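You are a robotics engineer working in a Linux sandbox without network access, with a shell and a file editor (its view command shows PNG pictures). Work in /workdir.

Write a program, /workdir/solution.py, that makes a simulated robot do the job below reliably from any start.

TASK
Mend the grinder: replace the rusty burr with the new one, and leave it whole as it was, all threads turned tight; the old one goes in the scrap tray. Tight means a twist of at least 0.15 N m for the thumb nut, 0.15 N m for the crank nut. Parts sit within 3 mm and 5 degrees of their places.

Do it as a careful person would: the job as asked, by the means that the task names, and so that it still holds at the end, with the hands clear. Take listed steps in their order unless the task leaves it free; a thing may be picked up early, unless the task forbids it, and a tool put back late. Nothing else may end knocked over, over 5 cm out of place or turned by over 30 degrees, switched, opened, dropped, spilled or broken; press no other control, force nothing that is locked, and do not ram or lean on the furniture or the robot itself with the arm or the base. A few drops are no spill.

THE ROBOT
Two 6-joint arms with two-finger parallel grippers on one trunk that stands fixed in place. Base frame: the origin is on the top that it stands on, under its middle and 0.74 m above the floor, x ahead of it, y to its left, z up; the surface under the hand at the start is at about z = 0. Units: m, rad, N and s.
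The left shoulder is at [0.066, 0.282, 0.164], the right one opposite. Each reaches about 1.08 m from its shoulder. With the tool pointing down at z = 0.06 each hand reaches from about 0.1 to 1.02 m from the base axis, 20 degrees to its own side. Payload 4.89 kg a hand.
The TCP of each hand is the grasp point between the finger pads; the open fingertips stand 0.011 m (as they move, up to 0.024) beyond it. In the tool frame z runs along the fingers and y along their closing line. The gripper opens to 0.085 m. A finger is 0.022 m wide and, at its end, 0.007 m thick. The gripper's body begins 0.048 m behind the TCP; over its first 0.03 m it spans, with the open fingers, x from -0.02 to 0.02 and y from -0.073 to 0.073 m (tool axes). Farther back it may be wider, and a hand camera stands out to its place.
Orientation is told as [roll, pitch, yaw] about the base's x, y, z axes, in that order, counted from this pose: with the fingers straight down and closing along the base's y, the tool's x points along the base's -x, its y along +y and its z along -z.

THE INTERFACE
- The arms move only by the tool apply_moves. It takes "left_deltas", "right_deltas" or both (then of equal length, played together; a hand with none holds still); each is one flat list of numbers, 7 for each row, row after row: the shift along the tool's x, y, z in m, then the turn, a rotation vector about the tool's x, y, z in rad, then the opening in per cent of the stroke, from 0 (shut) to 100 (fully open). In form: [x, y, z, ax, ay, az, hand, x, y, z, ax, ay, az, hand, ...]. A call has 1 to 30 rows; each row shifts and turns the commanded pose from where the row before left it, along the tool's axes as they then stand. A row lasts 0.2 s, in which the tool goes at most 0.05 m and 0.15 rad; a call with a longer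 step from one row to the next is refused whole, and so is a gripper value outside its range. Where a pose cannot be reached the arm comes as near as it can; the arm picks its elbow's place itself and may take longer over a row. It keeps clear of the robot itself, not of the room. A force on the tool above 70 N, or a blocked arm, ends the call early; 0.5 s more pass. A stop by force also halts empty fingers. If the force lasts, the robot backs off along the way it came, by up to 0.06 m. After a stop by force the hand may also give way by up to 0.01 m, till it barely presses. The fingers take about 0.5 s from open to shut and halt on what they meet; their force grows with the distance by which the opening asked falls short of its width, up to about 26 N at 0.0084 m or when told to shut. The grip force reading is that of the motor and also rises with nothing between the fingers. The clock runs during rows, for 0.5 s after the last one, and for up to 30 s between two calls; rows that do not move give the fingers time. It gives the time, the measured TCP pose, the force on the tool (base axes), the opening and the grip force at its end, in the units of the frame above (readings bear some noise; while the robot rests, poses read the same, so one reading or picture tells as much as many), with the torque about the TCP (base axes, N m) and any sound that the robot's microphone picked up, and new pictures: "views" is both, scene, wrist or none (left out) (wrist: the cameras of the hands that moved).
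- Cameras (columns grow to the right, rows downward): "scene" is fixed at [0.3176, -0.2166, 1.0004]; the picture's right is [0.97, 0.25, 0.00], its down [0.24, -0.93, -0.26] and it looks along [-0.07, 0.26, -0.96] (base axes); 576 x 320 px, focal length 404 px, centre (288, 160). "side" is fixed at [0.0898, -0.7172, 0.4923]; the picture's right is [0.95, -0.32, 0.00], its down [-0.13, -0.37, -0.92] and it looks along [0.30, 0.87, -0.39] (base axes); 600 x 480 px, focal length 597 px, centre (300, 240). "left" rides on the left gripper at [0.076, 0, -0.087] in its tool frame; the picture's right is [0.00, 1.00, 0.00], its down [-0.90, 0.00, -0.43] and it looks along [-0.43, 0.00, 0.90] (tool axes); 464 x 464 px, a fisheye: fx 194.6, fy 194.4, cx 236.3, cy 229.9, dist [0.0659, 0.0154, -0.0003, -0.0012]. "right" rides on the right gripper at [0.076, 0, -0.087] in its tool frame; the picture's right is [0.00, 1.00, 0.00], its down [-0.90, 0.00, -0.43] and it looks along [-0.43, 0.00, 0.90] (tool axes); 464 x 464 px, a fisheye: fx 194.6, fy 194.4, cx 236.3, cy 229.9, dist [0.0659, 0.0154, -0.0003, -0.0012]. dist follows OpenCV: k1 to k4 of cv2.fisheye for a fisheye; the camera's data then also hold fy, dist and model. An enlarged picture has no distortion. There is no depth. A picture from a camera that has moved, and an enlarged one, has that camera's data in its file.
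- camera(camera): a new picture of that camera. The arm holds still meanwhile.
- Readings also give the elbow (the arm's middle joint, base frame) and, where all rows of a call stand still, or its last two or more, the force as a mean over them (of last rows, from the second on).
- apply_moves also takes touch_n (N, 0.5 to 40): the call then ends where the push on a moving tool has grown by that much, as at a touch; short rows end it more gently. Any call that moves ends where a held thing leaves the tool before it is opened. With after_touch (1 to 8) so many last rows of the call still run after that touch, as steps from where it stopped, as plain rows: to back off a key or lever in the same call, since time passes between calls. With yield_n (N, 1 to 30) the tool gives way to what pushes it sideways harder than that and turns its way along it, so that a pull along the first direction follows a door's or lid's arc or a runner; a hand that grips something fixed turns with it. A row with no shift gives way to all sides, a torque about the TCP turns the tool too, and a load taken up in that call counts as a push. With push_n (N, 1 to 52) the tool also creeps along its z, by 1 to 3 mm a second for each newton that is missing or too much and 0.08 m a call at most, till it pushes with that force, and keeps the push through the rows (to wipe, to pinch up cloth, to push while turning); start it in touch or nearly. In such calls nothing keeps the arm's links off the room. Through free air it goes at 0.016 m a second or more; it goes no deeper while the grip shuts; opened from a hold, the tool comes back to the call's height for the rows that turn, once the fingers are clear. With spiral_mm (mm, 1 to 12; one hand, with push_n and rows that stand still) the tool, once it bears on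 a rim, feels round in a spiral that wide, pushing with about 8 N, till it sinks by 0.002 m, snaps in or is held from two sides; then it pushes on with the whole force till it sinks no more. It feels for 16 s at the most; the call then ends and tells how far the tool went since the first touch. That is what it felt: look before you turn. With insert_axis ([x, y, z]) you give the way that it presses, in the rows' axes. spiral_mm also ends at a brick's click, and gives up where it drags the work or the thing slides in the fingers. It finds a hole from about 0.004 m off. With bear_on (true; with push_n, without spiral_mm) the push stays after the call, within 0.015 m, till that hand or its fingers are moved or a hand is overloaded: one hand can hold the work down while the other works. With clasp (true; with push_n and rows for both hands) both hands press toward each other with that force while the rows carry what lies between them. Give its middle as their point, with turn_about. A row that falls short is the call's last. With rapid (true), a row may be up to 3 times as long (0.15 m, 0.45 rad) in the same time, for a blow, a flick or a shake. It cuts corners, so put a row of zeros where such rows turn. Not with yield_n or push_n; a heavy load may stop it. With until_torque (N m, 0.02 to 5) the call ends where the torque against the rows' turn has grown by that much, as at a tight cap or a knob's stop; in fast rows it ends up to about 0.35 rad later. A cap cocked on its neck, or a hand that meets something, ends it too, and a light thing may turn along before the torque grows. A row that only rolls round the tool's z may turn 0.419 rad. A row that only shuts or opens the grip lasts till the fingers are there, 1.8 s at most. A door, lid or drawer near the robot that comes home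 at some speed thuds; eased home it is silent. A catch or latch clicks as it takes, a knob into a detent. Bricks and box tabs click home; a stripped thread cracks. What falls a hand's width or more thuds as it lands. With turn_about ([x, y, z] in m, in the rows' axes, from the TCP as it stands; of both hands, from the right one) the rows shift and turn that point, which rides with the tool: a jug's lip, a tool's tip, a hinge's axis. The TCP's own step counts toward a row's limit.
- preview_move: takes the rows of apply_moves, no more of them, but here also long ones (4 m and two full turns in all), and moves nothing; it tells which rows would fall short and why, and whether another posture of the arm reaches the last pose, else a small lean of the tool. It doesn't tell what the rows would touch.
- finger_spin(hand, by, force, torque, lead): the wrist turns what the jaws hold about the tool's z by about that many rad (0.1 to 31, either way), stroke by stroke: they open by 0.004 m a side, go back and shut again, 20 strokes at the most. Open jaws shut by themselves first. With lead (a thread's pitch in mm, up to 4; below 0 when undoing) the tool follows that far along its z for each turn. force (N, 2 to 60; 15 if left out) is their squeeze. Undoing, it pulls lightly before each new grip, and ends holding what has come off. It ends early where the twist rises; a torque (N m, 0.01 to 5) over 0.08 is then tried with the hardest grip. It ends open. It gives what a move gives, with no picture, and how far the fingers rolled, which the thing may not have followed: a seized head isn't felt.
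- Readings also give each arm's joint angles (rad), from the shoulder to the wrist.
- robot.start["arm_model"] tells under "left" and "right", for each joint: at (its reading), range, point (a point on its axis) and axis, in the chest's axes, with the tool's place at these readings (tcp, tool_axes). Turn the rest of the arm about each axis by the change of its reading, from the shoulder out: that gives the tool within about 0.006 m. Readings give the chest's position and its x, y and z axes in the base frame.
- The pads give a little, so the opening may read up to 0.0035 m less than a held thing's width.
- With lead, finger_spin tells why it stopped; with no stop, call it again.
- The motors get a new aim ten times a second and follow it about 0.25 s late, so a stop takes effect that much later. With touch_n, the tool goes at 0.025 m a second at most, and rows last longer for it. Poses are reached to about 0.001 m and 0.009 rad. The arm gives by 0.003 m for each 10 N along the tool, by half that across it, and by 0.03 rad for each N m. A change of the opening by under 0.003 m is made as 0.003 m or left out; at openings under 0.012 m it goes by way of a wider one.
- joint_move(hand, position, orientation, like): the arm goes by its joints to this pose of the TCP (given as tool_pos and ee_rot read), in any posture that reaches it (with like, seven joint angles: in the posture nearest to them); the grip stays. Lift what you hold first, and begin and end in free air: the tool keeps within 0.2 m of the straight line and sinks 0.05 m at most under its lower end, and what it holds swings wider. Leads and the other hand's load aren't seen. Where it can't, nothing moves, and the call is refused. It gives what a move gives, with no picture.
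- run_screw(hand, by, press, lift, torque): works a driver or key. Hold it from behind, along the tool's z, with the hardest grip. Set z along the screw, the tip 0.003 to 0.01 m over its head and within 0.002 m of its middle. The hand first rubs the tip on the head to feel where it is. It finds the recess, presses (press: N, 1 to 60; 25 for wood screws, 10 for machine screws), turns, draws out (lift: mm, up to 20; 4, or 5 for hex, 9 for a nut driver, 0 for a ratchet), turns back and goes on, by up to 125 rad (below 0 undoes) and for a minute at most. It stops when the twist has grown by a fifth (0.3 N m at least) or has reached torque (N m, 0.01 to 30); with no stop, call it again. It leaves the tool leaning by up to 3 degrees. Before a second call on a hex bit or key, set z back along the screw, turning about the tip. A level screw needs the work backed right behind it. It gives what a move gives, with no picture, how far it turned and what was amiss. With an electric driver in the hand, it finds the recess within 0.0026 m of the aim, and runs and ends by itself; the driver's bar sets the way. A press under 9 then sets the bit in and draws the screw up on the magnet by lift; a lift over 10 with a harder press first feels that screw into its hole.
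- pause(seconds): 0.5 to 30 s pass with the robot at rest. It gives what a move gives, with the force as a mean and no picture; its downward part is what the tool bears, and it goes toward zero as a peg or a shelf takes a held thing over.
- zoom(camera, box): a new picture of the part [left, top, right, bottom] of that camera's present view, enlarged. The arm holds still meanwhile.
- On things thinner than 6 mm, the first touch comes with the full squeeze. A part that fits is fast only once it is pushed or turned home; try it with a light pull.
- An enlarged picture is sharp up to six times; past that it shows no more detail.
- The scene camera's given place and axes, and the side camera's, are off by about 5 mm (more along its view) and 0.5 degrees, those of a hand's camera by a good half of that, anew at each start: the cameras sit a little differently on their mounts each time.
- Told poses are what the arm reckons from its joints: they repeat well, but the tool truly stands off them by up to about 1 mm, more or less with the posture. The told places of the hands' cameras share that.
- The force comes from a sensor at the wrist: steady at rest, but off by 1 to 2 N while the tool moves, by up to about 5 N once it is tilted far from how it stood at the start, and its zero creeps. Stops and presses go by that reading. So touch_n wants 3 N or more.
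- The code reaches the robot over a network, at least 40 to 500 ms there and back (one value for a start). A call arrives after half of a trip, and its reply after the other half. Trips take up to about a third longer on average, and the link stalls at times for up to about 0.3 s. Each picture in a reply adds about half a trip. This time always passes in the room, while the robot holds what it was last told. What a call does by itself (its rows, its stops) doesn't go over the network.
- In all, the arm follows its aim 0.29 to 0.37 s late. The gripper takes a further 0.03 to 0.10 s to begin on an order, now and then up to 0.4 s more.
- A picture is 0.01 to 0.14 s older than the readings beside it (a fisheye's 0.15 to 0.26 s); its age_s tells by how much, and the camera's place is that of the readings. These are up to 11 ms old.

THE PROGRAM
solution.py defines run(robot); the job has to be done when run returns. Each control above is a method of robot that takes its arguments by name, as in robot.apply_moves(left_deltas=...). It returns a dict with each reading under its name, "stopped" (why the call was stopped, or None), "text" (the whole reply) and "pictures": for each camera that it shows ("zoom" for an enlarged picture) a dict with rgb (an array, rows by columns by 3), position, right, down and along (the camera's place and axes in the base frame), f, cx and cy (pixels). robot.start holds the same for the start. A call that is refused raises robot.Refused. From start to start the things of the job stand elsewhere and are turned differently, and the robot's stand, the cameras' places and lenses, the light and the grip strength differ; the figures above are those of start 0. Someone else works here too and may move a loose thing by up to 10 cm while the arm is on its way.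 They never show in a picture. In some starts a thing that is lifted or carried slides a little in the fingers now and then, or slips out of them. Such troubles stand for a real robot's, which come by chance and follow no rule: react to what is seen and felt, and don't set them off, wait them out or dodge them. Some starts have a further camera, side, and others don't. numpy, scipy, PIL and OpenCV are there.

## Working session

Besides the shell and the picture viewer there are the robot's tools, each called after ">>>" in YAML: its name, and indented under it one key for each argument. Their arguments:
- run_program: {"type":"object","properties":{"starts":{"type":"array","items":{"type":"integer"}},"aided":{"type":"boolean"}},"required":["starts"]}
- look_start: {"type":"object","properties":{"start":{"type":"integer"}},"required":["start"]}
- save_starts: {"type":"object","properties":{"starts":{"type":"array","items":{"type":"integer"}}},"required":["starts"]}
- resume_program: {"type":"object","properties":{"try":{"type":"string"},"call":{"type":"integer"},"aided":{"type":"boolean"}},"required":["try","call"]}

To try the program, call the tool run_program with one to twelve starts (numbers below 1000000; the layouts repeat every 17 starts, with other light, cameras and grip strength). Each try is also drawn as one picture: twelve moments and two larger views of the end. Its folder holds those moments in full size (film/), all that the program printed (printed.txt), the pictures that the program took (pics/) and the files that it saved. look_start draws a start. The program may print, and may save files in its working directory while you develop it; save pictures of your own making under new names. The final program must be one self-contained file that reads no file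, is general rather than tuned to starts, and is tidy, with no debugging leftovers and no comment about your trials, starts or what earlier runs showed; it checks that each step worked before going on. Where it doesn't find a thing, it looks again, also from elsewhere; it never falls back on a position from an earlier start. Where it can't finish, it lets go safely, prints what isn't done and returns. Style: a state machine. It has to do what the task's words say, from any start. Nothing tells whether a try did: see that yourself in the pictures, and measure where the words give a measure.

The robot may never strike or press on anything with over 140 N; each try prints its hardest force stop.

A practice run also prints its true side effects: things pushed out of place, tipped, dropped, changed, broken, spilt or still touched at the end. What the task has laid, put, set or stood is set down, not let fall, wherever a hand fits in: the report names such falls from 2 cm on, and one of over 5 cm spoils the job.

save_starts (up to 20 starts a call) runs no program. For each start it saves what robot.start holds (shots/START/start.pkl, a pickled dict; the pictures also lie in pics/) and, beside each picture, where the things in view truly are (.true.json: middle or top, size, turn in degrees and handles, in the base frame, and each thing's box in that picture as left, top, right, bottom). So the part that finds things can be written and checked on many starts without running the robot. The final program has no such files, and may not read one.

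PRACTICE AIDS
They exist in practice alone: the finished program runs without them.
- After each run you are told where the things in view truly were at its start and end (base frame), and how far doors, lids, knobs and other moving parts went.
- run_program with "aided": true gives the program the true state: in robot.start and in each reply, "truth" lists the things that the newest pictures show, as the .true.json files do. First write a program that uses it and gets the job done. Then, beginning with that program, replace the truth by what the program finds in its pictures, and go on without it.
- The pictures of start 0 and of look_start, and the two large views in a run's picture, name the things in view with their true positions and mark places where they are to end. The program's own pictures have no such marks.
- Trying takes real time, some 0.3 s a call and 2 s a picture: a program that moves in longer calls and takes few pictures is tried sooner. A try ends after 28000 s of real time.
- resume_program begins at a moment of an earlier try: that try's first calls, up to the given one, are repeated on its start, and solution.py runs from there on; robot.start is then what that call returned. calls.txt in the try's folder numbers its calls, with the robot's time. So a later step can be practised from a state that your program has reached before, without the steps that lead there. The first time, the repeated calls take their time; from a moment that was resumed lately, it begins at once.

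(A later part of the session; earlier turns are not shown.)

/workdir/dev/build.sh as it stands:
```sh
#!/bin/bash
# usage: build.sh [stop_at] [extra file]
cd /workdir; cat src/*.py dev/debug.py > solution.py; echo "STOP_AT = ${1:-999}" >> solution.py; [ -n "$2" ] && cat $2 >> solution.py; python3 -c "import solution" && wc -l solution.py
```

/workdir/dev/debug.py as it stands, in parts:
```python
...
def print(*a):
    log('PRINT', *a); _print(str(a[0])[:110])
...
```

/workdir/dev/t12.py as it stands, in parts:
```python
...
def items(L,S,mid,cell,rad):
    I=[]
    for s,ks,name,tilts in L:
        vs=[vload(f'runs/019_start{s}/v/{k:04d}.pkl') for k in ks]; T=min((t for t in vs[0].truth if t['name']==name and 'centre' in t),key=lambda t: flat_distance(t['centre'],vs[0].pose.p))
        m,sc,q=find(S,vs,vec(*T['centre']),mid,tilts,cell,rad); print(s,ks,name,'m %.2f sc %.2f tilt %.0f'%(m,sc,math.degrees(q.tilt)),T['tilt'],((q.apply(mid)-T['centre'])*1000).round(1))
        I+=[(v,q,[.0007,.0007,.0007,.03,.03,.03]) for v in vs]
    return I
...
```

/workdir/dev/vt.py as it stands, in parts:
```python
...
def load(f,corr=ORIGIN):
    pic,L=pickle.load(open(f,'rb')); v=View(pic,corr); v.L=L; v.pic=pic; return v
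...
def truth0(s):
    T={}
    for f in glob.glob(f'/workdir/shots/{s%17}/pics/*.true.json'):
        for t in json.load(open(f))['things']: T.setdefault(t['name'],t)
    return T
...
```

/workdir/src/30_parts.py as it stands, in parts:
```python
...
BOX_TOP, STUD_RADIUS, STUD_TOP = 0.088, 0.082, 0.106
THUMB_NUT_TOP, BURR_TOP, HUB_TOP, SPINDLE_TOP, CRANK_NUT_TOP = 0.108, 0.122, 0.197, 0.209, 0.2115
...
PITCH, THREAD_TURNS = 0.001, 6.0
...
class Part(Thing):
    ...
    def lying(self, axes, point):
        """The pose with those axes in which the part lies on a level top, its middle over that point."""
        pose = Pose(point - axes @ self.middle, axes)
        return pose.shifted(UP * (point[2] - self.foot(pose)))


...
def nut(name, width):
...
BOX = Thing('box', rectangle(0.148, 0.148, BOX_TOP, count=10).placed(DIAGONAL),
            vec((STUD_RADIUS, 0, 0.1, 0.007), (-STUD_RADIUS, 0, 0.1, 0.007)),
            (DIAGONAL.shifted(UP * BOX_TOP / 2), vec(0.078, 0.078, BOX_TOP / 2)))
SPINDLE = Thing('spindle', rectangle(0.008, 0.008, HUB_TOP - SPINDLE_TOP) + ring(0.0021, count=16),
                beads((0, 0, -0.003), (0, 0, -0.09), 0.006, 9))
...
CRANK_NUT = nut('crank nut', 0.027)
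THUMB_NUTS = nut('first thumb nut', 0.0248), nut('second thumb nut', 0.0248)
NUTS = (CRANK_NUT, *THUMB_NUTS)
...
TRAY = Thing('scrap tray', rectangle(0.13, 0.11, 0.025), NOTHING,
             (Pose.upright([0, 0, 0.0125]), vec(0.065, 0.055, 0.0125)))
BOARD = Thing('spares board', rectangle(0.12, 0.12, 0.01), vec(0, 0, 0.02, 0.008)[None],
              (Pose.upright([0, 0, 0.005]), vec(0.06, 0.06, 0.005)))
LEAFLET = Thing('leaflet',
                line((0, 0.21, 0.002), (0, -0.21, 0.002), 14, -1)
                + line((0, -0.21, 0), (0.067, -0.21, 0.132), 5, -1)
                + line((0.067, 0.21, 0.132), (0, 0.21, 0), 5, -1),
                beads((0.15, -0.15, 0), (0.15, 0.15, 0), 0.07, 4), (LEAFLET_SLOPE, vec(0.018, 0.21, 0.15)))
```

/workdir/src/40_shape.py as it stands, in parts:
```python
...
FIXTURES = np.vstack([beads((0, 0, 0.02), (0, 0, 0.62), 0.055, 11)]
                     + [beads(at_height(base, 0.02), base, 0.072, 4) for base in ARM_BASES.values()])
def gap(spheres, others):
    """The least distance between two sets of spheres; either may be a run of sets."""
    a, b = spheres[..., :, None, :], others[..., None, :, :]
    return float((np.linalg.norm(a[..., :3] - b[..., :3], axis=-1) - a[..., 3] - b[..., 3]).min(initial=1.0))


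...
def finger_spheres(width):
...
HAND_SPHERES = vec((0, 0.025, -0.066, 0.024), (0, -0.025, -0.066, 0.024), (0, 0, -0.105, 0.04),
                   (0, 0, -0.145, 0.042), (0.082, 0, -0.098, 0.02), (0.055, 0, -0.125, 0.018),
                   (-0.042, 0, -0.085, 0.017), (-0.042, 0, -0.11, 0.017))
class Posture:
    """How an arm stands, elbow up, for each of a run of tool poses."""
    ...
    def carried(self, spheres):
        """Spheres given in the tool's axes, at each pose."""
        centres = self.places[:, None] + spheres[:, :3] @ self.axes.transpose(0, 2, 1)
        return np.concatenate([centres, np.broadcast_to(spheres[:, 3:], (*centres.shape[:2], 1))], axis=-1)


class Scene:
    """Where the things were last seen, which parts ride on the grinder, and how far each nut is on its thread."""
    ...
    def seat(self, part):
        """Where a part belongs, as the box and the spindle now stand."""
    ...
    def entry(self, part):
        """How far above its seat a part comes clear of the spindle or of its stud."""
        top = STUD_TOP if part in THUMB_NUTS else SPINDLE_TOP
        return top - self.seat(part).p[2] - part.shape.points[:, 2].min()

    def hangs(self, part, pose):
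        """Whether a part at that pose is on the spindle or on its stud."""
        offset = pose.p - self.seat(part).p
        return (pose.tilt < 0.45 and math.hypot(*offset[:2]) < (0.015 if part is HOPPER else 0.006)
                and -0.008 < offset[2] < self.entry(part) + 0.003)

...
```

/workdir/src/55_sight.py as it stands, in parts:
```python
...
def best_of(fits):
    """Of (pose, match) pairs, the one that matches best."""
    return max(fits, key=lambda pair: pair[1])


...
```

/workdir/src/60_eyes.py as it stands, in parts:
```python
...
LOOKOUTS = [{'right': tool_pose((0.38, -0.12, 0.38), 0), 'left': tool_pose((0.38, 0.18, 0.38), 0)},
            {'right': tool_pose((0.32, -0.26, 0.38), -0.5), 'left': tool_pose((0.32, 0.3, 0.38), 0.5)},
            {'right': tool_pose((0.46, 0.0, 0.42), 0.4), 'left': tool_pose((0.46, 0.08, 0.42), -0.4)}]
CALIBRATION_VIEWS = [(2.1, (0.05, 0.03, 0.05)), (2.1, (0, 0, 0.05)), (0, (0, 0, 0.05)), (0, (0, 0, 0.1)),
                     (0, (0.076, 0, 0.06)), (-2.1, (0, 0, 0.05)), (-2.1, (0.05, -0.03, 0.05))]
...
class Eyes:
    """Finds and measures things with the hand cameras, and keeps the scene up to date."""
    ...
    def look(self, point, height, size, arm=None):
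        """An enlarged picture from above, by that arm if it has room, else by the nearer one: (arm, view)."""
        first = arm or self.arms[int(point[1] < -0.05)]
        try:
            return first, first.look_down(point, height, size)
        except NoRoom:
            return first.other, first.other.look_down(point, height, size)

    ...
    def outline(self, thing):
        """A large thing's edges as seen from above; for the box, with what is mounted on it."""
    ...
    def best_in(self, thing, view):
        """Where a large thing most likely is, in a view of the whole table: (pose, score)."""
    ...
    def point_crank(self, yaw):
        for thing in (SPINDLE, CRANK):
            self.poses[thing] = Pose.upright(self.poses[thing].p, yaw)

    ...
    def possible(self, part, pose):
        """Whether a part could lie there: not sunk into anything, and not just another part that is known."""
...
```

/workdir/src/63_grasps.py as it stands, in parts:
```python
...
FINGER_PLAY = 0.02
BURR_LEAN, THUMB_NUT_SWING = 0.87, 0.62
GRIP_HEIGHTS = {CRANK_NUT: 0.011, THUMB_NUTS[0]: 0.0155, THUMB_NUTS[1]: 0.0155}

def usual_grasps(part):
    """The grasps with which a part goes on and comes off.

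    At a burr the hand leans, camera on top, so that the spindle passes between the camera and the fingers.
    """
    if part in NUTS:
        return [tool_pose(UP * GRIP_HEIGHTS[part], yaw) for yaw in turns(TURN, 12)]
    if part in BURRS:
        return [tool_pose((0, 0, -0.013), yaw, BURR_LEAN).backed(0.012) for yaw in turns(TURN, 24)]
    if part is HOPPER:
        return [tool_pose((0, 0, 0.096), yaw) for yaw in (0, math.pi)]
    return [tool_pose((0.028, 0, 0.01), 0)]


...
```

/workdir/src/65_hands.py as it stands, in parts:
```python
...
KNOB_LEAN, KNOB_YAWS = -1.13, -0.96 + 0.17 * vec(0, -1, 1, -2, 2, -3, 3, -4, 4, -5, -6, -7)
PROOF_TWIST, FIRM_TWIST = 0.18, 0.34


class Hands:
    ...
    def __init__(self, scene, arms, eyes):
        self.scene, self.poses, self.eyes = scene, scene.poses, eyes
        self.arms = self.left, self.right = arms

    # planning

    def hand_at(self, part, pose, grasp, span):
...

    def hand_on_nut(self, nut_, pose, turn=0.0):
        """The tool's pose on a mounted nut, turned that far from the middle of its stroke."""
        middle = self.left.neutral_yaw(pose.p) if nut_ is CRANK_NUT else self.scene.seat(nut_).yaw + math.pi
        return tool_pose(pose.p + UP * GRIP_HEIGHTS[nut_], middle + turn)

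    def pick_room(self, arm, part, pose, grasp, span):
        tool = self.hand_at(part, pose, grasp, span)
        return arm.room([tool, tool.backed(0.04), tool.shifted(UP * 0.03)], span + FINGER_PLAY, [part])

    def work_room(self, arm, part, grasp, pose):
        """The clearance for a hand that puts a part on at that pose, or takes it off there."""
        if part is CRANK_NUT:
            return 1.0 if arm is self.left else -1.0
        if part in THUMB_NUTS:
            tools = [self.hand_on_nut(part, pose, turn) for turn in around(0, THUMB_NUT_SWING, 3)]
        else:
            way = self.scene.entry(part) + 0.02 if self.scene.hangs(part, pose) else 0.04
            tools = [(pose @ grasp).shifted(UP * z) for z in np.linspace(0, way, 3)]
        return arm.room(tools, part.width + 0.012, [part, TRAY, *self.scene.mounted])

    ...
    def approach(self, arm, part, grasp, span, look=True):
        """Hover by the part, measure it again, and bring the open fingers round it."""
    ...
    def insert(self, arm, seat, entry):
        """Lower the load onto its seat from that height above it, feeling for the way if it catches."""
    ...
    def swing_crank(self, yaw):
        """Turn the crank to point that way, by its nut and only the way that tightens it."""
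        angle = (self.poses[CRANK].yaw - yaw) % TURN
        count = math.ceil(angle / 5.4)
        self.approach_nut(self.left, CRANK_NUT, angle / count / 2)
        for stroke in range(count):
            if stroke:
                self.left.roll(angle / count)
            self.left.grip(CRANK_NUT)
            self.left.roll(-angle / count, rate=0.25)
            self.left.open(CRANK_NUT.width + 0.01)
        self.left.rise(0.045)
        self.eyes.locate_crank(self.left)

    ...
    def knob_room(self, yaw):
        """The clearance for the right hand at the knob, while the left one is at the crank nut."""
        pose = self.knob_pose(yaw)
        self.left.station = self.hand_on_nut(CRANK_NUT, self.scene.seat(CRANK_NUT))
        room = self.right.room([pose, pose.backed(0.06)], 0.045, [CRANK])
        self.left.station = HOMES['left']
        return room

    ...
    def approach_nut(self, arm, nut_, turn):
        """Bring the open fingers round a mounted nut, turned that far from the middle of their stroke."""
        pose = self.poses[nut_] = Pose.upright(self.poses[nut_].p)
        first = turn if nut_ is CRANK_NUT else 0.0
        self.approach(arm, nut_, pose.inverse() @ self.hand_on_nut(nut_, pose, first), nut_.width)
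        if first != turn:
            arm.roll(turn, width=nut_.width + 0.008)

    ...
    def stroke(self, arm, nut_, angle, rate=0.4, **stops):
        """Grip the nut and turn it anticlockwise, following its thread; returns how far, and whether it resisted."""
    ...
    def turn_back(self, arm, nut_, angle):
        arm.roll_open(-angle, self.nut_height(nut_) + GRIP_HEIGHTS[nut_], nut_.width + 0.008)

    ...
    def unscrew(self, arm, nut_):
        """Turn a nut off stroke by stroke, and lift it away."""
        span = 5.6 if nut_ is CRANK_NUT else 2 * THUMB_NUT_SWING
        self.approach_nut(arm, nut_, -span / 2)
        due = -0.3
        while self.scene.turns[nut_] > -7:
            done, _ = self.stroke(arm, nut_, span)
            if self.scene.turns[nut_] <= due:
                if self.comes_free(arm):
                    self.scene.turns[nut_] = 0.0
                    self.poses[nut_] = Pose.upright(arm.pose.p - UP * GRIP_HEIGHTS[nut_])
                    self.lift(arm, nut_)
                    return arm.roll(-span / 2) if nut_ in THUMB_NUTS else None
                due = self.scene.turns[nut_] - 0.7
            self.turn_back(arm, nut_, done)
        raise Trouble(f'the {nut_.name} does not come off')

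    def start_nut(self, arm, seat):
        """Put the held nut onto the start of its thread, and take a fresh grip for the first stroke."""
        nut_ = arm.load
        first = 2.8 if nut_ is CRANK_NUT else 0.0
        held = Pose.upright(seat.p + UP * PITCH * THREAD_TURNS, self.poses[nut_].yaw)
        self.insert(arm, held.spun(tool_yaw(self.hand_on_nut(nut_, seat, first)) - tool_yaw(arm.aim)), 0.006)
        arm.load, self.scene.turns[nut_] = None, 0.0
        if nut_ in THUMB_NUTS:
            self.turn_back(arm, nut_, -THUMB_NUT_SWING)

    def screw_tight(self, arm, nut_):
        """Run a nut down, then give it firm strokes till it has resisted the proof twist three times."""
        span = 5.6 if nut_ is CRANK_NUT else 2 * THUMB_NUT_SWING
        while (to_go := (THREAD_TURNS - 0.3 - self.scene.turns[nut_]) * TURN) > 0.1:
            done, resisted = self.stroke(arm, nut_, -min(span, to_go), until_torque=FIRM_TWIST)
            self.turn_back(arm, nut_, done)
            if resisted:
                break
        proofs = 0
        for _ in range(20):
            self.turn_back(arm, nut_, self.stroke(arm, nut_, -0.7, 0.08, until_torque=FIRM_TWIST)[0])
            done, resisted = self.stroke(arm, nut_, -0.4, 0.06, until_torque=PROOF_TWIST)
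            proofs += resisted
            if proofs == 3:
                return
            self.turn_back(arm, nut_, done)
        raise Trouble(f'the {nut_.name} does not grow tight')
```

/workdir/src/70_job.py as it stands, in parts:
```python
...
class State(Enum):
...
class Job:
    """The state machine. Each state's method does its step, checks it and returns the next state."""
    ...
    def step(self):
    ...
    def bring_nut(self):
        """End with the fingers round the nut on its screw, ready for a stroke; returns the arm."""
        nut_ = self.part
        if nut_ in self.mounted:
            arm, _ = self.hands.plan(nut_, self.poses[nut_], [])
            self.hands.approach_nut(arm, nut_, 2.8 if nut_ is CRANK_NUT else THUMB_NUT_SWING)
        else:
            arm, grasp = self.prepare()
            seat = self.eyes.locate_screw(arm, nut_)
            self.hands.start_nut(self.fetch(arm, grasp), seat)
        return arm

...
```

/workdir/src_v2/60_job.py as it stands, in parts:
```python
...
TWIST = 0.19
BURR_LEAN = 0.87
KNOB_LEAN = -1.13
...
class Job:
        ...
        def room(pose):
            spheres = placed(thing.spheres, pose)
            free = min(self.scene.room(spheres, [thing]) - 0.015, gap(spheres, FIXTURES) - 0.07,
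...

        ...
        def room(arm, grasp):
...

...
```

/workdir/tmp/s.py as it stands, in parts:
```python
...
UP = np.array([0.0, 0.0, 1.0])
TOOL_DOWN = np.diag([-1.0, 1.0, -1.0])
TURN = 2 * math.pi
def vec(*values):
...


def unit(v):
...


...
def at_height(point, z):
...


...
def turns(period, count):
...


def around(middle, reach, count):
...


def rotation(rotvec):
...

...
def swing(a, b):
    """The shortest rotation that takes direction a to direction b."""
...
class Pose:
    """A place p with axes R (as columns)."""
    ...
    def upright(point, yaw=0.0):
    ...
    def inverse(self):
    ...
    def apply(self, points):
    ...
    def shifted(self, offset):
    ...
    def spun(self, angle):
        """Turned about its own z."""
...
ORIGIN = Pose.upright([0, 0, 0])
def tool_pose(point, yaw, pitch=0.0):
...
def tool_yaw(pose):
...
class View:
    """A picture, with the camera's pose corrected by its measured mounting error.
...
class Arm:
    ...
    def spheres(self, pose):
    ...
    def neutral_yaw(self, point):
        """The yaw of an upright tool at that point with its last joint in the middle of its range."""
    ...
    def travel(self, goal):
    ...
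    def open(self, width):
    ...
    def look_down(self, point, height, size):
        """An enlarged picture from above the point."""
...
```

```bash
cd /workdir && cat > dev/dry.py <<'EOF'
"""planner dry run: ideal robot, eyes replaced by a known world"""
exec(open('/workdir/dev/vt.py').read())
import time, traceback
class Fake:
    class Refused(Exception): pass
    def __init__(self,s):
        self.start=pickle.load(open(f'/workdir/shots/{s}/start.pkl','rb')); self.r=dict(self.start); self.calls=0; self.rows=0; self.job=None; self.r['stopped']=None
    def pose(self,h): return Pose(vec(*self.r[h+'_tool_pos']),Rotation.from_euler('xyz',self.r[h+'_ee_rot']).as_matrix()@TOOL_DOWN)
    def apply_moves(self,left_deltas=None,right_deltas=None,**k):
        h='left' if left_deltas else 'right'; D=np.reshape(left_deltas or right_deltas,(-1,7)); p=self.pose(h); self.calls+=1; self.rows+=len(D)
        arm=self.job.arms[h=='right']
        for d in D:
            roll=np.abs(d[3:5]).max()<1e-4 and np.abs(d[:2]).max()<1e-4
            if np.linalg.norm(d[:3])>.05 or np.linalg.norm(d[3:6])>(.419 if roll else .15): raise RuntimeError(('row too long',d))
            p=p@Pose(d[:3],rotation(d[3:6]))
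        self.r[h+'_tool_pos']=list(p.p); self.r[h+'_ee_rot']=list(Rotation.from_matrix(p.R@TOOL_DOWN).as_euler('xyz'))
        w=D[-1,6]/100*.085; self.r[h+'_opening']=w if w>0 else arm.span*(not self.empty)
        self.r['stopped']='torque' if 'until_torque' in k and self.job.scene.turns[self.job.part]>6.1 else None
        return dict(self.r)
    empty=False
    def pause(self,**k): self.calls+=1; self.r['stopped']=None; return dict(self.r)
    def camera(self,camera): self.calls+=1; return dict(self.r)
    def zoom(self,camera,box): self.calls+=1; return dict(self.r,pictures=dict(zoom=self.start['pictures'][camera]))
def world(s):
    T=truth0(s); W={}
    g=lambda n,dy=0: Pose.upright(at_height(T[n]['centre'],0),math.radians(T[n]['yaw']+dy))
    W[BOX]=g('grinder box',45); W[TRAY]=g('scrap tray'); W[BOARD]=g('spares board')
    return T,W
LEAF={}
def make(s,verbose=False):
    rb=Fake(s); job=Job(rb); rb.job=job; e=job.eyes; T,W=world(s); P=job.poses
    W[LEAFLET]=Pose(*pickle.load(open('/workdir/dev/leaf.pkl','rb'))[s])
    job.T=T; job.true={}
    def scan(things):
        for arm in e.arms[::-1]: arm.travel(LOOKOUTS[0][arm.side])
        return {t:W[t] for t in things}
    e.scan=scan
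    def locate(thing,arm=None): e.look(at_height(P[thing].p,e.outline(thing).points[0,2]),.29,.115,arm)
    e.locate=locate
    st=dict(first=True)
    def locate_crank(arm):
        locate(BOX,arm)
        if st['first']: e.point_crank(math.radians(T['grinder crank']['yaw'])); st['first']=False
    e.locate_crank=locate_crank
    sw=job.hands.swing_crank
    def swing_crank(yaw): sw(yaw); e.point_crank(yaw)
    job.hands.swing_crank=swing_crank
    e.locate_spindle=lambda arm:(locate(BOX,arm),e.look(P[SPINDLE].p,.15,.02,arm))
    def locate_screw(arm,n): seat=job.scene.seat(n); arm.look_down(at_height(seat.p,STUD_TOP if n in THUMB_NUTS else SPINDLE_TOP),.15,.02); return seat
    e.locate_screw=locate_screw
    def calibrate(arm):
        n=Pose.upright(P[CRANK_NUT].p); ne=arm.neutral_yaw(n.p)
        for turn,o in CALIBRATION_VIEWS: arm.travel(tool_pose(n.spun(ne+turn).apply(o),ne+turn))
    e.calibrate=calibrate
    e.sight=lambda *a,**k:None; e.measure_load=lambda *a:None
    b=T['burr']; job.true[NEW_BURR]=NEW_BURR.lying(rotation(UP*math.radians(b['yaw'])),at_height(b['centre'],.01))
    if b['tilt']>3:
        out=unit(at_height(vec(*b['centre'])-W[BOARD].p,0)); l=W[BOARD].R.T@out; i=int(abs(l[1])>abs(l[0])); out=W[BOARD].R[:,i]*np.sign(l[i]); t=math.radians(b['tilt'])
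        job.true[NEW_BURR]=NEW_BURR.lying(swing(UP,UP*math.cos(t)+out*math.sin(t))@rotation(UP*math.radians(b['yaw'])),at_height(b['centre'],0))
    ins=e.inspect
    def inspect(part,guess):
        global resolve
        tr=job.true.pop(part,None) or guess
        resolve=lambda *a:(tr,1.0)
        r=ins(part,tr)
        if not r: print('   inspect false',part.name,e.possible(part,tr)); P[part]=tr
        return True
    e.inspect=inspect
    return job
def go(job,until=None,verbose=False):
    while job.state is not State.DONE and not (until and until(job)):
        t=time.process_time(); st,part=job.state,job.part; job.step(); t=time.process_time()-t
        if verbose and st is not State.PLAN or t>12: print('  ',st.name,part and part.name,'%.0fs'%t,part in job.poses and (job.poses[part].p.round(3),round(job.poses[part].tilt,2)),flush=True)
if __name__=='__main__':
    for s in map(int,sys.argv[1].split(',')):
        t=time.time(); print('start',s,flush=True); job=make(s)
        try: go(job,verbose=len(sys.argv)>2)
        except Exception: traceback.print_exc()
        print('  calls',job.link.robot.calls,'rows',job.link.robot.rows,'troubles',len(job.troubles),'%.0fs'%(time.time()-t),flush=True)
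EOF
cat > dev/leaf.py <<'EOF'
exec(open('/workdir/dev/vt.py').read())
L={}
for f in sorted(glob.glob('/workdir/runs/0*/v/*_leaflet.pose')):
    s=int(f.split('start')[1].split('/')[0])%17; L[s]=pickle.load(open(f,'rb'))
e=Eyes(Scene(),[])
for s in range(17):
    if s not in L:
        st=pickle.load(open(f'/workdir/shots/{s}/start.pkl','rb'))
        p,m=best_of(e.best_in(LEAFLET,View(st['pictures'][h])) for h in ('left','right')); L[s]=(p.p,p.R); print(s,m)
pickle.dump(L,open('/workdir/dev/leaf.pkl','wb')); print({s:(L[s][0][:2].round(2),round(math.degrees(Pose(*L[s]).yaw))) for s in sorted(L)})
EOF
OMP_NUM_THREADS=1 python3 dev/leaf.py; OMP_NUM_THREADS=1 timeout 500 python3 dev/dry.py 13 v
```

```text
0 0.7569692730903625
{0: (array([0.55, 0.12]), 3), 1: (array([0.47, 0.12]), -15), 2: (array([0.54, 0.08]), 3), 3: (array([0.57, 0.03]), 9), 4: (array([0.46, 0.05]), -12), 5: (array([0.6 , 0.04]), 12), 6: (array([0.52, 0.09]), 3), 7: (array([ 0.57, -0.04]), 15), 8: (array([0.46, 0.01]), -9), 9: (array([0.48, 0.14]), 6), 10: (array([0.52, 0.11]), -3), 11: (array([0.44, 0.05]), 9), 12: (array([0.53, 0.14]), -6), 13: (array([0.59, 0.  ]), -9), 14: (array([ 0.53, -0.02]), -21), 15: (array([0.57, 0.01]), 18), 16: (array([0.57, 0.17]), 12)}
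start 13Traceback (most recent call last):
  File "/workdir/dev/dry.py", line 76, in <module>
    t=time.time(); print('start',s,flush=True); job=make(s)
                                                    ~~~~^^^
  File "/workdir/dev/dry.py", line 31, in make
    rb=Fake(s); job=Job(rb); rb.job=job; e=job.eyes; T,W=world(s); P=job.poses
                                                         ~~~~~^^^
  File "/workdir/dev/dry.py", line 27, in world
    W[BOX]=g('grinder box',45); W[TRAY]=g('scrap tray'); W[BOARD]=g('spares board')
                                                                  ~^^^^^^^^^^^^^^^^
  File "/workdir/dev/dry.py", line 26, in <lambda>
    g=lambda n,dy=0: Pose.upright(at_height(T[n]['centre'],0),math.radians(T[n]['yaw']+dy))
                                            ~^^^
KeyError: 'spares board'
```

```bash
cd /workdir && cat > dev/mktruth.py <<'EOF'
exec(open('/workdir/dev/vt.py').read())
A={}
for s in range(17):
    T={k:v for k,v in truth0(s).items() if 'centre' in v}
    for d in glob.glob('/workdir/runs/0*'):
        if int(d.split('start')[1])%17!=s: continue
        for f in sorted(glob.glob(d+'/v/*.pkl'))[:18]:
            try: tr=pickle.load(open(f,'rb'))['truth'] or []
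            except Exception: continue
            for t in tr:
                if 'centre' in t: T.setdefault(t['name'],t)
    A[s]=T; print(s,[n for n in ('grinder box','scrap tray','spares board','burr','grinder crank') if n not in T], T.get('burr',{}).get('tilt'),end='; ')
pickle.dump(A,open('/workdir/dev/truth.pkl','wb'))
EOF
python3 dev/mktruth.py; sed -i "s/    T=truth0(s); W={}/    T=pickle.load(open('\/workdir\/dev\/truth.pkl','rb'))[s]; W={}/" dev/dry.py;  OMP_NUM_THREADS=1 timeout 500 python3 dev/dry.py 13 v
```

```text
0 [] 21; 1 [] 0; 2 [] 28; 3 [] 0; 4 [] 23; 5 [] 3; 6 [] 0; 7 [] 0; 8 [] 28; 9 [] 0; 10 [] 0; 11 [] 0; 12 [] 0; 13 [] 0; 14 [] 26; 15 [] 0; 16 [] 0; start 13
   SURVEY None 0s False
   CALIBRATE None 0s False
   SEARCH new burr 0s (array([0.406, 0.187, 0.04 ]), 0.0)
   UNDO_CRANK_NUT crank nut 1s (array([0.25 , 0.125, 0.014]), 0.0)
   LIFT_OFF crank 0s (array([ 0.441, -0.124,  0.012]), 0.0)
   UNDO_THUMB_NUT first thumb nut 0s (array([ 0.25 , -0.075,  0.014]), 0.0)
   UNDO_THUMB_NUT second thumb nut 1s (array([0.5  , 0.1  , 0.014]), 0.0)
   LIFT_OFF hopper 0s (array([0.175, 0.075, 0.   ]), 0.0)
   SCRAP_OLD_BURR rusty burr 0s (array([ 0.337, -0.209,  0.034]), 0.0)
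   PUT_ON new burr 0s (array([0.373, 0.021, 0.12 ]), 0.0)
   PUT_ON hopper 0s (array([0.373, 0.021, 0.086]), 0.0)
   FIT_THUMB_NUT first thumb nut 0s (array([ 0.352, -0.058,  0.108]), 0.0)
   FIT_THUMB_NUT second thumb nut 0s (array([0.394, 0.1  , 0.108]), 0.0)
   PUT_ON crank 0s (array([0.373, 0.021, 0.195]), 0.0)
   FIT_CRANK_NUT crank nut 0s (array([0.373, 0.021, 0.212]), 0.0)
The grinder is mended.
   FINAL_CHECK None 0s False
  calls 895 rows 3851 troubles 0 4s
```

```bash
cd /workdir && OMP_NUM_THREADS=1 timeout 550 python3 dev/dry.py 0,1,2,3,4,5,6,7,8,9,10,11,12,14,15,16 2>&1 | grep -v "is mended" | cut -c1-200
```

```text
start 0
  calls 905 rows 4087 troubles 0 6s
start 1
  calls 900 rows 3970 troubles 0 5s
start 2
  calls 898 rows 3926 troubles 0 5s
start 3
  calls 906 rows 4162 troubles 0 4s
start 4
  calls 901 rows 4009 troubles 0 5s
start 5
  calls 906 rows 4026 troubles 0 5s
start 6
  calls 899 rows 3932 troubles 0 5s
start 7
  calls 902 rows 4028 troubles 0 4s
start 8
UNDO_THUMB_NUT: there is no way to grip the second thumb nut
UNDO_THUMB_NUT: there is no way to grip the second thumb nut
UNDO_THUMB_NUT: there is no way to grip the second thumb nut
UNDO_THUMB_NUT: there is no way to grip the second thumb nut
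UNDO_THUMB_NUT: there is no way to grip the second thumb nut
UNDO_THUMB_NUT: there is no way to grip the second thumb nut
Not done: the rusty burr is not in the scrap tray; the new burr is not fitted; the first thumb nut is not fitted; the second thumb nut is not fitted; the crank is not fitted; the crank nut is not fitt
  calls 244 rows 1354 troubles 6 2s
start 9
  calls 906 rows 4120 troubles 0 5s
start 10
  calls 902 rows 4049 troubles 0 6s
start 11
  calls 899 rows 3955 troubles 0 5s
start 12
  calls 902 rows 4019 troubles 0 6s
start 14
  calls 902 rows 4071 troubles 0 5s
start 15
  calls 902 rows 4024 troubles 0 6s
start 16
  calls 900 rows 3981 troubles 0 5s
```

```bash
cd /workdir && grep -c . runs/017_start8/log.txt; grep "=====\|Trouble\|NoRoom" runs/017_start8/log.txt | tail -4; cat > dev/d1.py <<'EOF'
import sys; sys.argv=['x']
exec(open('/workdir/dev/dry.py').read().split("if __name__")[0])
def why(arm,poses,width,ignore):
    po=Posture(arm.side,poses); ignore=(*ignore,arm.load); f=po.carried(finger_spheres(width)); h=po.carried(HAND_SPHERES); o=np.hstack([h,po.wrist]); w=np.hstack([o,po.fore,po.upper])
    return dict(slack=po.slack,roll=po.roll,fing=arm.scene.room(f,ignore),scene=arm.scene.room(w,ignore),other=gap(w,arm.other.spheres(arm.other.station))-.02,fix=gap(o,FIXTURES),upper=gap(o,po.upper)-.015,fore=gap(h,po.fore[:,:6]))
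job=make(8); go(job,lambda j:j.troubles)
n=THUMB_NUTS[1]; print(job.poses[BOX].p,job.poses[BOX].yaw,job.poses[n].p)
for arm in job.arms:
    for t in around(0,THUMB_NUT_SWING,3):
        print(arm.side,t,{k:np.round(v,3) for k,v in why(arm,[job.hands.hand_on_nut(n,job.poses[n],t)],.037,[n,TRAY,*job.mounted]).items()})
EOF
python3 dev/d1.py; grep -n "def \|thumb" src_v2/60_job.py | grep -i -A3 "thumb" | head -40
```

```text
78
[179 316s] ===== 4 fit_crank
[220 370s] ===== 5 fit_crank_nut
[311 536s] ===== 6 finish
[340 580s] ===== 7 probe_nuts
UNDO_THUMB_NUT: there is no way to grip the second thumb nut
[0.211 0.058 0.   ] 0.40142572795869585 [0.1355 0.026  0.108 ]
left -0.62 {'slack': np.float64(0.523), 'roll': array([0.825]), 'fing': np.float64(0.012), 'scene': np.float64(0.062), 'other': np.float64(0.175), 'fix': np.float64(-0.001), 'upper': np.float64(0.167), 'fore': np.float64(0.196)}
left 0.0 {'slack': np.float64(0.523), 'roll': array([1.445]), 'fing': np.float64(0.012), 'scene': np.float64(0.062), 'other': np.float64(0.17), 'fix': np.float64(-0.011), 'upper': np.float64(0.167), 'fore': np.float64(0.196)}
left 0.62 {'slack': np.float64(0.523), 'roll': array([2.065]), 'fing': np.float64(0.012), 'scene': np.float64(0.062), 'other': np.float64(0.133), 'fix': np.float64(0.03), 'upper': np.float64(0.167), 'fore': np.float64(0.196)}
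right -0.62 {'slack': np.float64(0.6), 'roll': array([-1.323]), 'fing': np.float64(0.012), 'scene': np.float64(0.062), 'other': np.float64(0.127), 'fix': np.float64(-0.001), 'upper': np.float64(0.195), 'fore': np.float64(0.196)}
right 0.0 {'slack': np.float64(0.6), 'roll': array([-0.703]), 'fing': np.float64(0.012), 'scene': np.float64(0.062), 'other': np.float64(0.127), 'fix': np.float64(-0.011), 'upper': np.float64(0.195), 'fore': np.float64(0.196)}
right 0.62 {'slack': np.float64(0.6), 'roll': array([-0.083]), 'fing': np.float64(0.012), 'scene': np.float64(0.062), 'other': np.float64(0.127), 'fix': np.float64(0.015), 'upper': np.float64(0.195), 'fore': np.float64(0.196)}
413:    def thumb_grasp(self, turn):
418:    def take_off_crank_nut(self):
430:    def take_off_crank(self):
437:    def take_off_thumb_nut(self, nut_):
439:        arm, _ = self.assign(nut_, [self.thumb_grasp(0)], lambda arm, _: arm.room(
440:            [self.poses[nut_] @ self.thumb_grasp(turn) for turn in (-0.62, 0, 0.62)], 0.033, self.scene.mounted))
442:        self.approach(arm, nut_, self.thumb_grasp(0), 0.09)
451:    def take_off_hopper(self):
461:    def burr_room(self, arm, grasp, pose):
465:    def scrap_old_burr(self):
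--
534:    def fit_thumb_nut(self, nut_):
552:    def start_nut(self, arm, nut_, seat, yaw):
558:    def fit_crank(self):
566:    def fit_crank_nut(self):
--
596:         ('take_off_thumb_nut', THUMB_NUTS[0]), ('take_off_thumb_nut', THUMB_NUTS[1]), ('take_off_hopper',),
597:         ('scrap_old_burr',), ('fit_new_burr',), ('fit_hopper',), ('fit_thumb_nut', THUMB_NUTS[0]),
598:         ('fit_thumb_nut', THUMB_NUTS[1]), ('fit_crank',), ('fit_crank_nut',), ('finish',)]
```

```bash
cd /workdir && python3 - <<'EOF'
f='src/65_hands.py'; s=open(f).read()
def rep(a,b,n=1):
    global s
    assert s.count(a)>=1,a
    s=s.replace(a,b)
a=s.index("    def hand_on_nut("); b=s.index("    def pick_room(")
s=s[:a]+'''    def sector(self, arm, nut_):
        """The widest range of yaws in which the hand has room on a mounted nut: (middle, span).

        At a thumb nut the fingers have to close roughly along the hopper's rim.
        """
        seat = self.scene.seat(nut_)
        if nut_ is CRANK_NUT:
            return arm.neutral_yaw(seat.p), CRANK_NUT_STROKE * (arm is self.left)
        key = arm, nut_, *np.round(seat.p, 2)
        if key not in self.sectors:
            below = set(self.poses) - {SPINDLE, LEAFLET}
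            runs = [[0.0]]
            for side in (math.pi, 0):
                yaws = around(seat.yaw + side, THUMB_NUT_STROKE / 2, 17)
                groups = itertools.groupby(yaws, lambda yaw: arm.room([on_nut(nut_, seat, yaw)], 0.035, below) > 0.005)
                runs += [list(run) for free, run in groups if free]
            run = max(runs, key=len)
            self.sectors[key] = (run[0] + run[-1]) / 2, run[-1] - run[0]
        return self.sectors[key]

'''+s[b:]
rep("""self.left, self.right = arms

    # planning""","""self.left, self.right = arms
        self.sectors = {}

    # planning""")
rep('''        if part is CRANK_NUT:
            return 1.0 if arm is self.left else -1.0
        if part in THUMB_NUTS:
            tools = [self.hand_on_nut(part, pose, turn) for turn in around(0, THUMB_NUT_SWING, 3)]
        else:
            way = self.scene.entry(part) + 0.02 if self.scene.hangs(part, pose) else 0.04
            tools = [(pose @ grasp).shifted(UP * z) for z in np.linspace(0, way, 3)]
''','''        if part in NUTS:
            return 0.021 * self.sector(arm, part)[1]
        way = self.scene.entry(part) + 0.02 if self.scene.hangs(part, pose) else 0.04
        tools = [(pose @ grasp).shifted(UP * z) for z in np.linspace(0, way, 3)]
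''')
rep('''"""The clearance for a hand that puts a part on at that pose, or takes it off there."""''','''"""The clearance for a hand that puts a part on or takes it off at that pose; for a nut, by the stroke."""''')
rep("        self.left.station = self.hand_on_nut(CRANK_NUT, self.scene.seat(CRANK_NUT))","        self.left.station = on_nut(CRANK_NUT, self.scene.seat(CRANK_NUT), self.sector(self.left, CRANK_NUT)[0])")
rep("        count = math.ceil(angle / 5.4)","        count = math.ceil(angle / CRANK_NUT_STROKE)")
rep('''        self.approach(arm, nut_, pose.inverse() @ self.hand_on_nut(nut_, pose, first), nut_.width)
''','''        self.approach(arm, nut_, pose.inverse() @ on_nut(nut_, pose, self.sector(arm, nut_)[0] + first), nut_.width)
''')
rep('''        span = 5.6 if nut_ is CRANK_NUT else 2 * THUMB_NUT_SWING
        self.approach_nut''','''        _, span = self.sector(arm, nut_)
        self.approach_nut''')
rep('''        first = 2.8 if nut_ is CRANK_NUT else 0.0
        held = Pose.upright(seat.p + UP * PITCH * THREAD_TURNS, self.poses[nut_].yaw)
        self.insert(arm, held.spun(tool_yaw(self.hand_on_nut(nut_, seat, first)) - tool_yaw(arm.aim)), 0.006)
''','''        middle, span = self.sector(arm, nut_)
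        yaw = middle + span / 2 * (nut_ is CRANK_NUT)
        held = Pose.upright(seat.p + UP * PITCH * THREAD_TURNS, self.poses[nut_].yaw)
        self.insert(arm, held.spun(yaw - tool_yaw(arm.aim)), 0.006)
''')
rep("self.turn_back(arm, nut_, -THUMB_NUT_SWING)","self.turn_back(arm, nut_, -span / 2)")
rep('''        span = 5.6 if nut_ is CRANK_NUT else 2 * THUMB_NUT_SWING
        while (to_go''','''        _, span = self.sector(arm, nut_)
        while (to_go''')
rep("for _ in range(20):\n            self.turn_back(arm, nut_, self.stroke(arm, nut_, -0.7, 0.08","for _ in range(round(14 / min(span, 0.7))):\n            self.turn_back(arm, nut_, self.stroke(arm, nut_, -min(span, 0.7), 0.08")
rep("self.stroke(arm, nut_, -0.4, 0.06","self.stroke(arm, nut_, -min(span, 0.4), 0.06")
rep("PROOF_TWIST, FIRM_TWIST = 0.18, 0.34\n","CRANK_NUT_STROKE, THUMB_NUT_STROKE = 5.6, 1.24\nPROOF_TWIST, FIRM_TWIST = 0.18, 0.34\n")
open(f,'w').write(s)
f='src/63_grasps.py'; s=open(f).read()
rep("BURR_LEAN, THUMB_NUT_SWING = 0.87, 0.62","BURR_LEAN = 0.87")
rep('''def usual_grasps(part):''','''def on_nut(nut_, pose, yaw):
    """The tool's pose on an upright nut."""
    return tool_pose(pose.p + UP * GRIP_HEIGHTS[nut_], yaw)


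def usual_grasps(part):''')
rep("return [tool_pose(UP * GRIP_HEIGHTS[part], yaw) for yaw in turns(TURN, 12)]","return [on_nut(part, ORIGIN, yaw) for yaw in turns(TURN, 12)]")
open(f,'w').write(s)
f='src/70_job.py'; s=open(f).read()
rep("self.hands.approach_nut(arm, nut_, 2.8 if nut_ is CRANK_NUT else THUMB_NUT_SWING)","self.hands.approach_nut(arm, nut_, self.hands.sector(arm, nut_)[1] / 2)")
open(f,'w').write(s)
f='dev/dry.py'; s=open(f).read()
rep("'%.0fs'%(time.time()-t),flush=True)\n","'%.0fs'%(time.time()-t),[(k[0].side[0],k[1].name[0],round(v[1],2)) for k,v in job.hands.sectors.items()],flush=True)\n")
open(f,'w').write(s)
EOF
OMP_NUM_THREADS=1 timeout 550 python3 dev/dry.py 0,1,2,3,4,5,6,7,8,9,10,11,12,13,14,15,16 2>&1 | grep -v "is mended" | sed 's/np.float64//g' | paste - - | cut -c1-200
```

```text
start 0	  calls 905 rows 4087 troubles 0 6s [('l', 'f', (0.47)), ('r', 'f', (1.24)), ('l', 's', (1.24))]
start 1	  calls 900 rows 3970 troubles 0 5s [('l', 'f', (1.01)), ('r', 'f', (1.24)), ('l', 's', (1.24))]
start 2	  calls 898 rows 3926 troubles 0 5s [('l', 'f', (1.24)), ('l', 's', (1.24))]
start 3	  calls 906 rows 4162 troubles 0 5s [('l', 'f', (0.85)), ('r', 'f', (1.24)), ('l', 's', (1.24))]
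start 4	  calls 901 rows 4009 troubles 0 6s [('l', 'f', (0.46)), ('r', 'f', (1.24)), ('l', 's', (1.24)), ('r', 's', 0.0)]
start 5	  calls 902 rows 4032 troubles 0 5s [('l', 'f', (0.62)), ('r', 'f', (1.24)), ('l', 's', (1.24))]
start 6	  calls 899 rows 3932 troubles 0 5s [('l', 'f', (1.01)), ('r', 'f', (1.24)), ('l', 's', (1.24))]
start 7	  calls 902 rows 4028 troubles 0 5s [('l', 'f', (0.54)), ('r', 'f', (1.24)), ('l', 's', (1.24))]
start 8	  calls 1438 rows 4225 troubles 0 9s [('l', 'f', (1.24)), ('l', 's', (0.31)), ('r', 's', (0.31))]
start 9	  calls 906 rows 4120 troubles 0 6s [('l', 'f', (0.7)), ('r', 'f', (1.24)), ('l', 's', (1.24))]
start 10	  calls 902 rows 4049 troubles 0 6s [('l', 'f', (0.46)), ('r', 'f', (1.24)), ('l', 's', (1.24))]
start 11	  calls 899 rows 3955 troubles 0 5s [('l', 'f', (1.24)), ('l', 's', (1.24))]
start 12	  calls 902 rows 4019 troubles 0 6s [('l', 'f', (0.54)), ('r', 'f', (1.24)), ('l', 's', (1.24))]
start 13	  calls 895 rows 3851 troubles 0 5s [('l', 'f', (1.24)), ('l', 's', (1.24))]
start 14	  calls 902 rows 4071 troubles 0 5s [('l', 'f', (0.54)), ('r', 'f', (1.24)), ('l', 's', (1.24))]
start 15	  calls 902 rows 4024 troubles 0 6s [('l', 'f', (0.39)), ('r', 'f', (1.24)), ('l', 's', (1.24))]
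start 16	  calls 900 rows 3981 troubles 0 5s [('l', 'f', (0.46)), ('r', 'f', (1.24)), ('l', 's', (1.24))]
```

```bash
cd /workdir && dev/build.sh
```

```text
2191 solution.py
```

>>> run_program:
  starts: [8,10]
  aided: true

```text
start 8: the program ran to its end; ended at 459 s after 249 calls; force stops 0; side effects: none; picture: runs/021_start8/film.png
truly, at the start (base frame, m): grinder box middle [0.211, 0.058, 0.053], turned -22.0 degrees; grounds box middle [0.202, 0.035, 0.035], turned -22.0 degrees; grinder spindle middle [0.211, 0.058, 0.137], turned -67.0 degrees; burr middle [0.199, 0.29, 0.022], turned 173.0 degrees; grinder hopper middle [0.211, 0.058, 0.133], turned 23.0 degrees; grinder crank middle [0.228, 0.019, 0.207], turned -67.0 degrees; thumb nut middle [0.136, 0.027, 0.101], turned -22.0 degrees; thumb nut middle [0.287, 0.09, 0.101], turned -22.0 degrees; crank nut middle [0.212, 0.058, 0.205], turned -67.0 degrees; rusty burr middle [0.211, 0.058, 0.107], turned -67.0 degrees; grinder scrap top [0.264, -0.161, 0.004], turned -122.0 degrees; grinder leaflet middle [0.555, 0.003, 0.133], turned -101.0 degrees; scrap tray middle [0.264, -0.161, 0.013], turned -122.0 degrees
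truly, at the end (base frame, m): grinder box middle [0.211, 0.058, 0.053], turned -22.0 degrees; grounds box middle [0.202, 0.035, 0.035], turned -22.0 degrees; grinder spindle middle [0.211, 0.058, 0.137], turned -67.0 degrees; burr middle [0.199, 0.29, 0.022], turned 173.0 degrees; grinder hopper middle [0.211, 0.058, 0.133], turned 23.0 degrees; grinder crank middle [0.228, 0.019, 0.207], turned -67.0 degrees; thumb nut middle [0.136, 0.027, 0.101], turned -22.0 degrees; thumb nut middle [0.287, 0.09, 0.101], turned -22.0 degrees; crank nut middle [0.212, 0.058, 0.205], turned -67.0 degrees; rusty burr middle [0.211, 0.058, 0.107], turned -67.0 degrees; grinder scrap top [0.264, -0.161, 0.004], turned -122.0 degrees; spares board middle [0.243, 0.365, 0.013], turned -74.0 degrees
truly, parts that move: brown mailer right inner wall turns from 90 (shut) to 0 (open) degrees: 0 at the start, 0 to 0 on the way, 0 at the end; brown mailer left outer wall turns from 90 (shut) to 0 (open) degrees: 0 at the start, 0 to 0 on the way, 0 at the end; brown mailer left inner wall turns from 90 (shut) to 0 (open) degrees: 0 at the start, 0 to 0 on the way, 0 at the end
SEARCH: the left arm fell short
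SEARCH: the left arm fell short
SEARCH: the left arm fell short
SEARCH: the left arm fell short
SEARCH: the left arm fell short
SEARCH: the left arm fell short
Not done: the rusty burr is not in the scrap tray; the new burr is not fitted; the first thumb nut is not fitt
END calls 249 troubles 6

start 10: the program ran to its end; ended at 1180 s after 634 calls; force stops 0; side effects: none; picture: runs/021_start10/film.png
truly, at the start (base frame, m): grinder box middle [0.329, 0.037, 0.053], turned -91.0 degrees; grounds box middle [0.304, 0.038, 0.035], turned -91.0 degrees; grinder spindle middle [0.329, 0.037, 0.137], turned -136.0 degrees; burr middle [0.368, 0.309, 0.025], turned -80.0 degrees; grinder hopper middle [0.329, 0.037, 0.133], turned -46.0 degrees; grinder crank middle [0.298, 0.008, 0.207], turned -136.0 degrees; thumb nut middle [0.273, 0.097, 0.101], turned -91.0 degrees; thumb nut middle [0.386, -0.022, 0.101], turned -91.0 degrees; crank nut middle [0.329, 0.037, 0.205], turned -136.0 degrees; rusty burr middle [0.329, 0.037, 0.107], turned -136.0 degrees; grinder scrap top [0.392, -0.194, 0.004], turned -92.0 degrees; grinder leaflet middle [0.621, 0.107, 0.133], turned -95.0 degrees
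truly, at the end (base frame, m): grinder box middle [0.329, 0.037, 0.053], turned -91.0 degrees; grounds box middle [0.304, 0.038, 0.035], turned -91.0 degrees; grinder spindle middle [0.329, 0.037, 0.137], turned -136.0 degrees; burr middle [0.368, 0.309, 0.025], turned -80.0 degrees; grinder hopper middle [0.329, 0.037, 0.133], turned -46.0 degrees; grinder crank middle [0.298, 0.008, 0.207], turned -136.0 degrees; thumb nut middle [0.273, 0.097, 0.101], turned -91.0 degrees; thumb nut middle [0.386, -0.022, 0.101], turned -91.0 degrees; crank nut middle [0.329, 0.037, 0.205], turned -136.0 degrees; rusty burr middle [0.329, 0.037, 0.107], turned -136.0 degrees; grinder scrap top [0.392, -0.194, 0.004], turned -92.0 degrees; spares board middle [0.399, 0.324, 0.013], turned -115.0 degrees; scrap tray middle [0.392, -0.194, 0.013], turned -92.0 degrees
truly, parts that move: brown mailer left outer wall turns from 90 (shut) to 0 (open) degrees: 0 at the start, 0 to 0 on the way, 0 at the end; brown mailer left inner wall turns from 90 (shut) to 0 (open) degrees: 0 at the start, 0 to 0 on the way, 0 at the end; brown mailer left lid wing turns from 90 (shut) to 0 (open) degrees: 0 at the start, 0 to 0 on the way, 0 at the end
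SEARCH: the left arm fell short
SEARCH: the left arm fell short
SEARCH: the left arm fell short
SEARCH: the left arm fell short
SEARCH: the left arm fell short
SEARCH: the right arm fell short
Not done: the rusty burr is not in the scrap tray; the new burr is not fitted; the first thumb nut is not fitt
END calls 634 troubles 6
```

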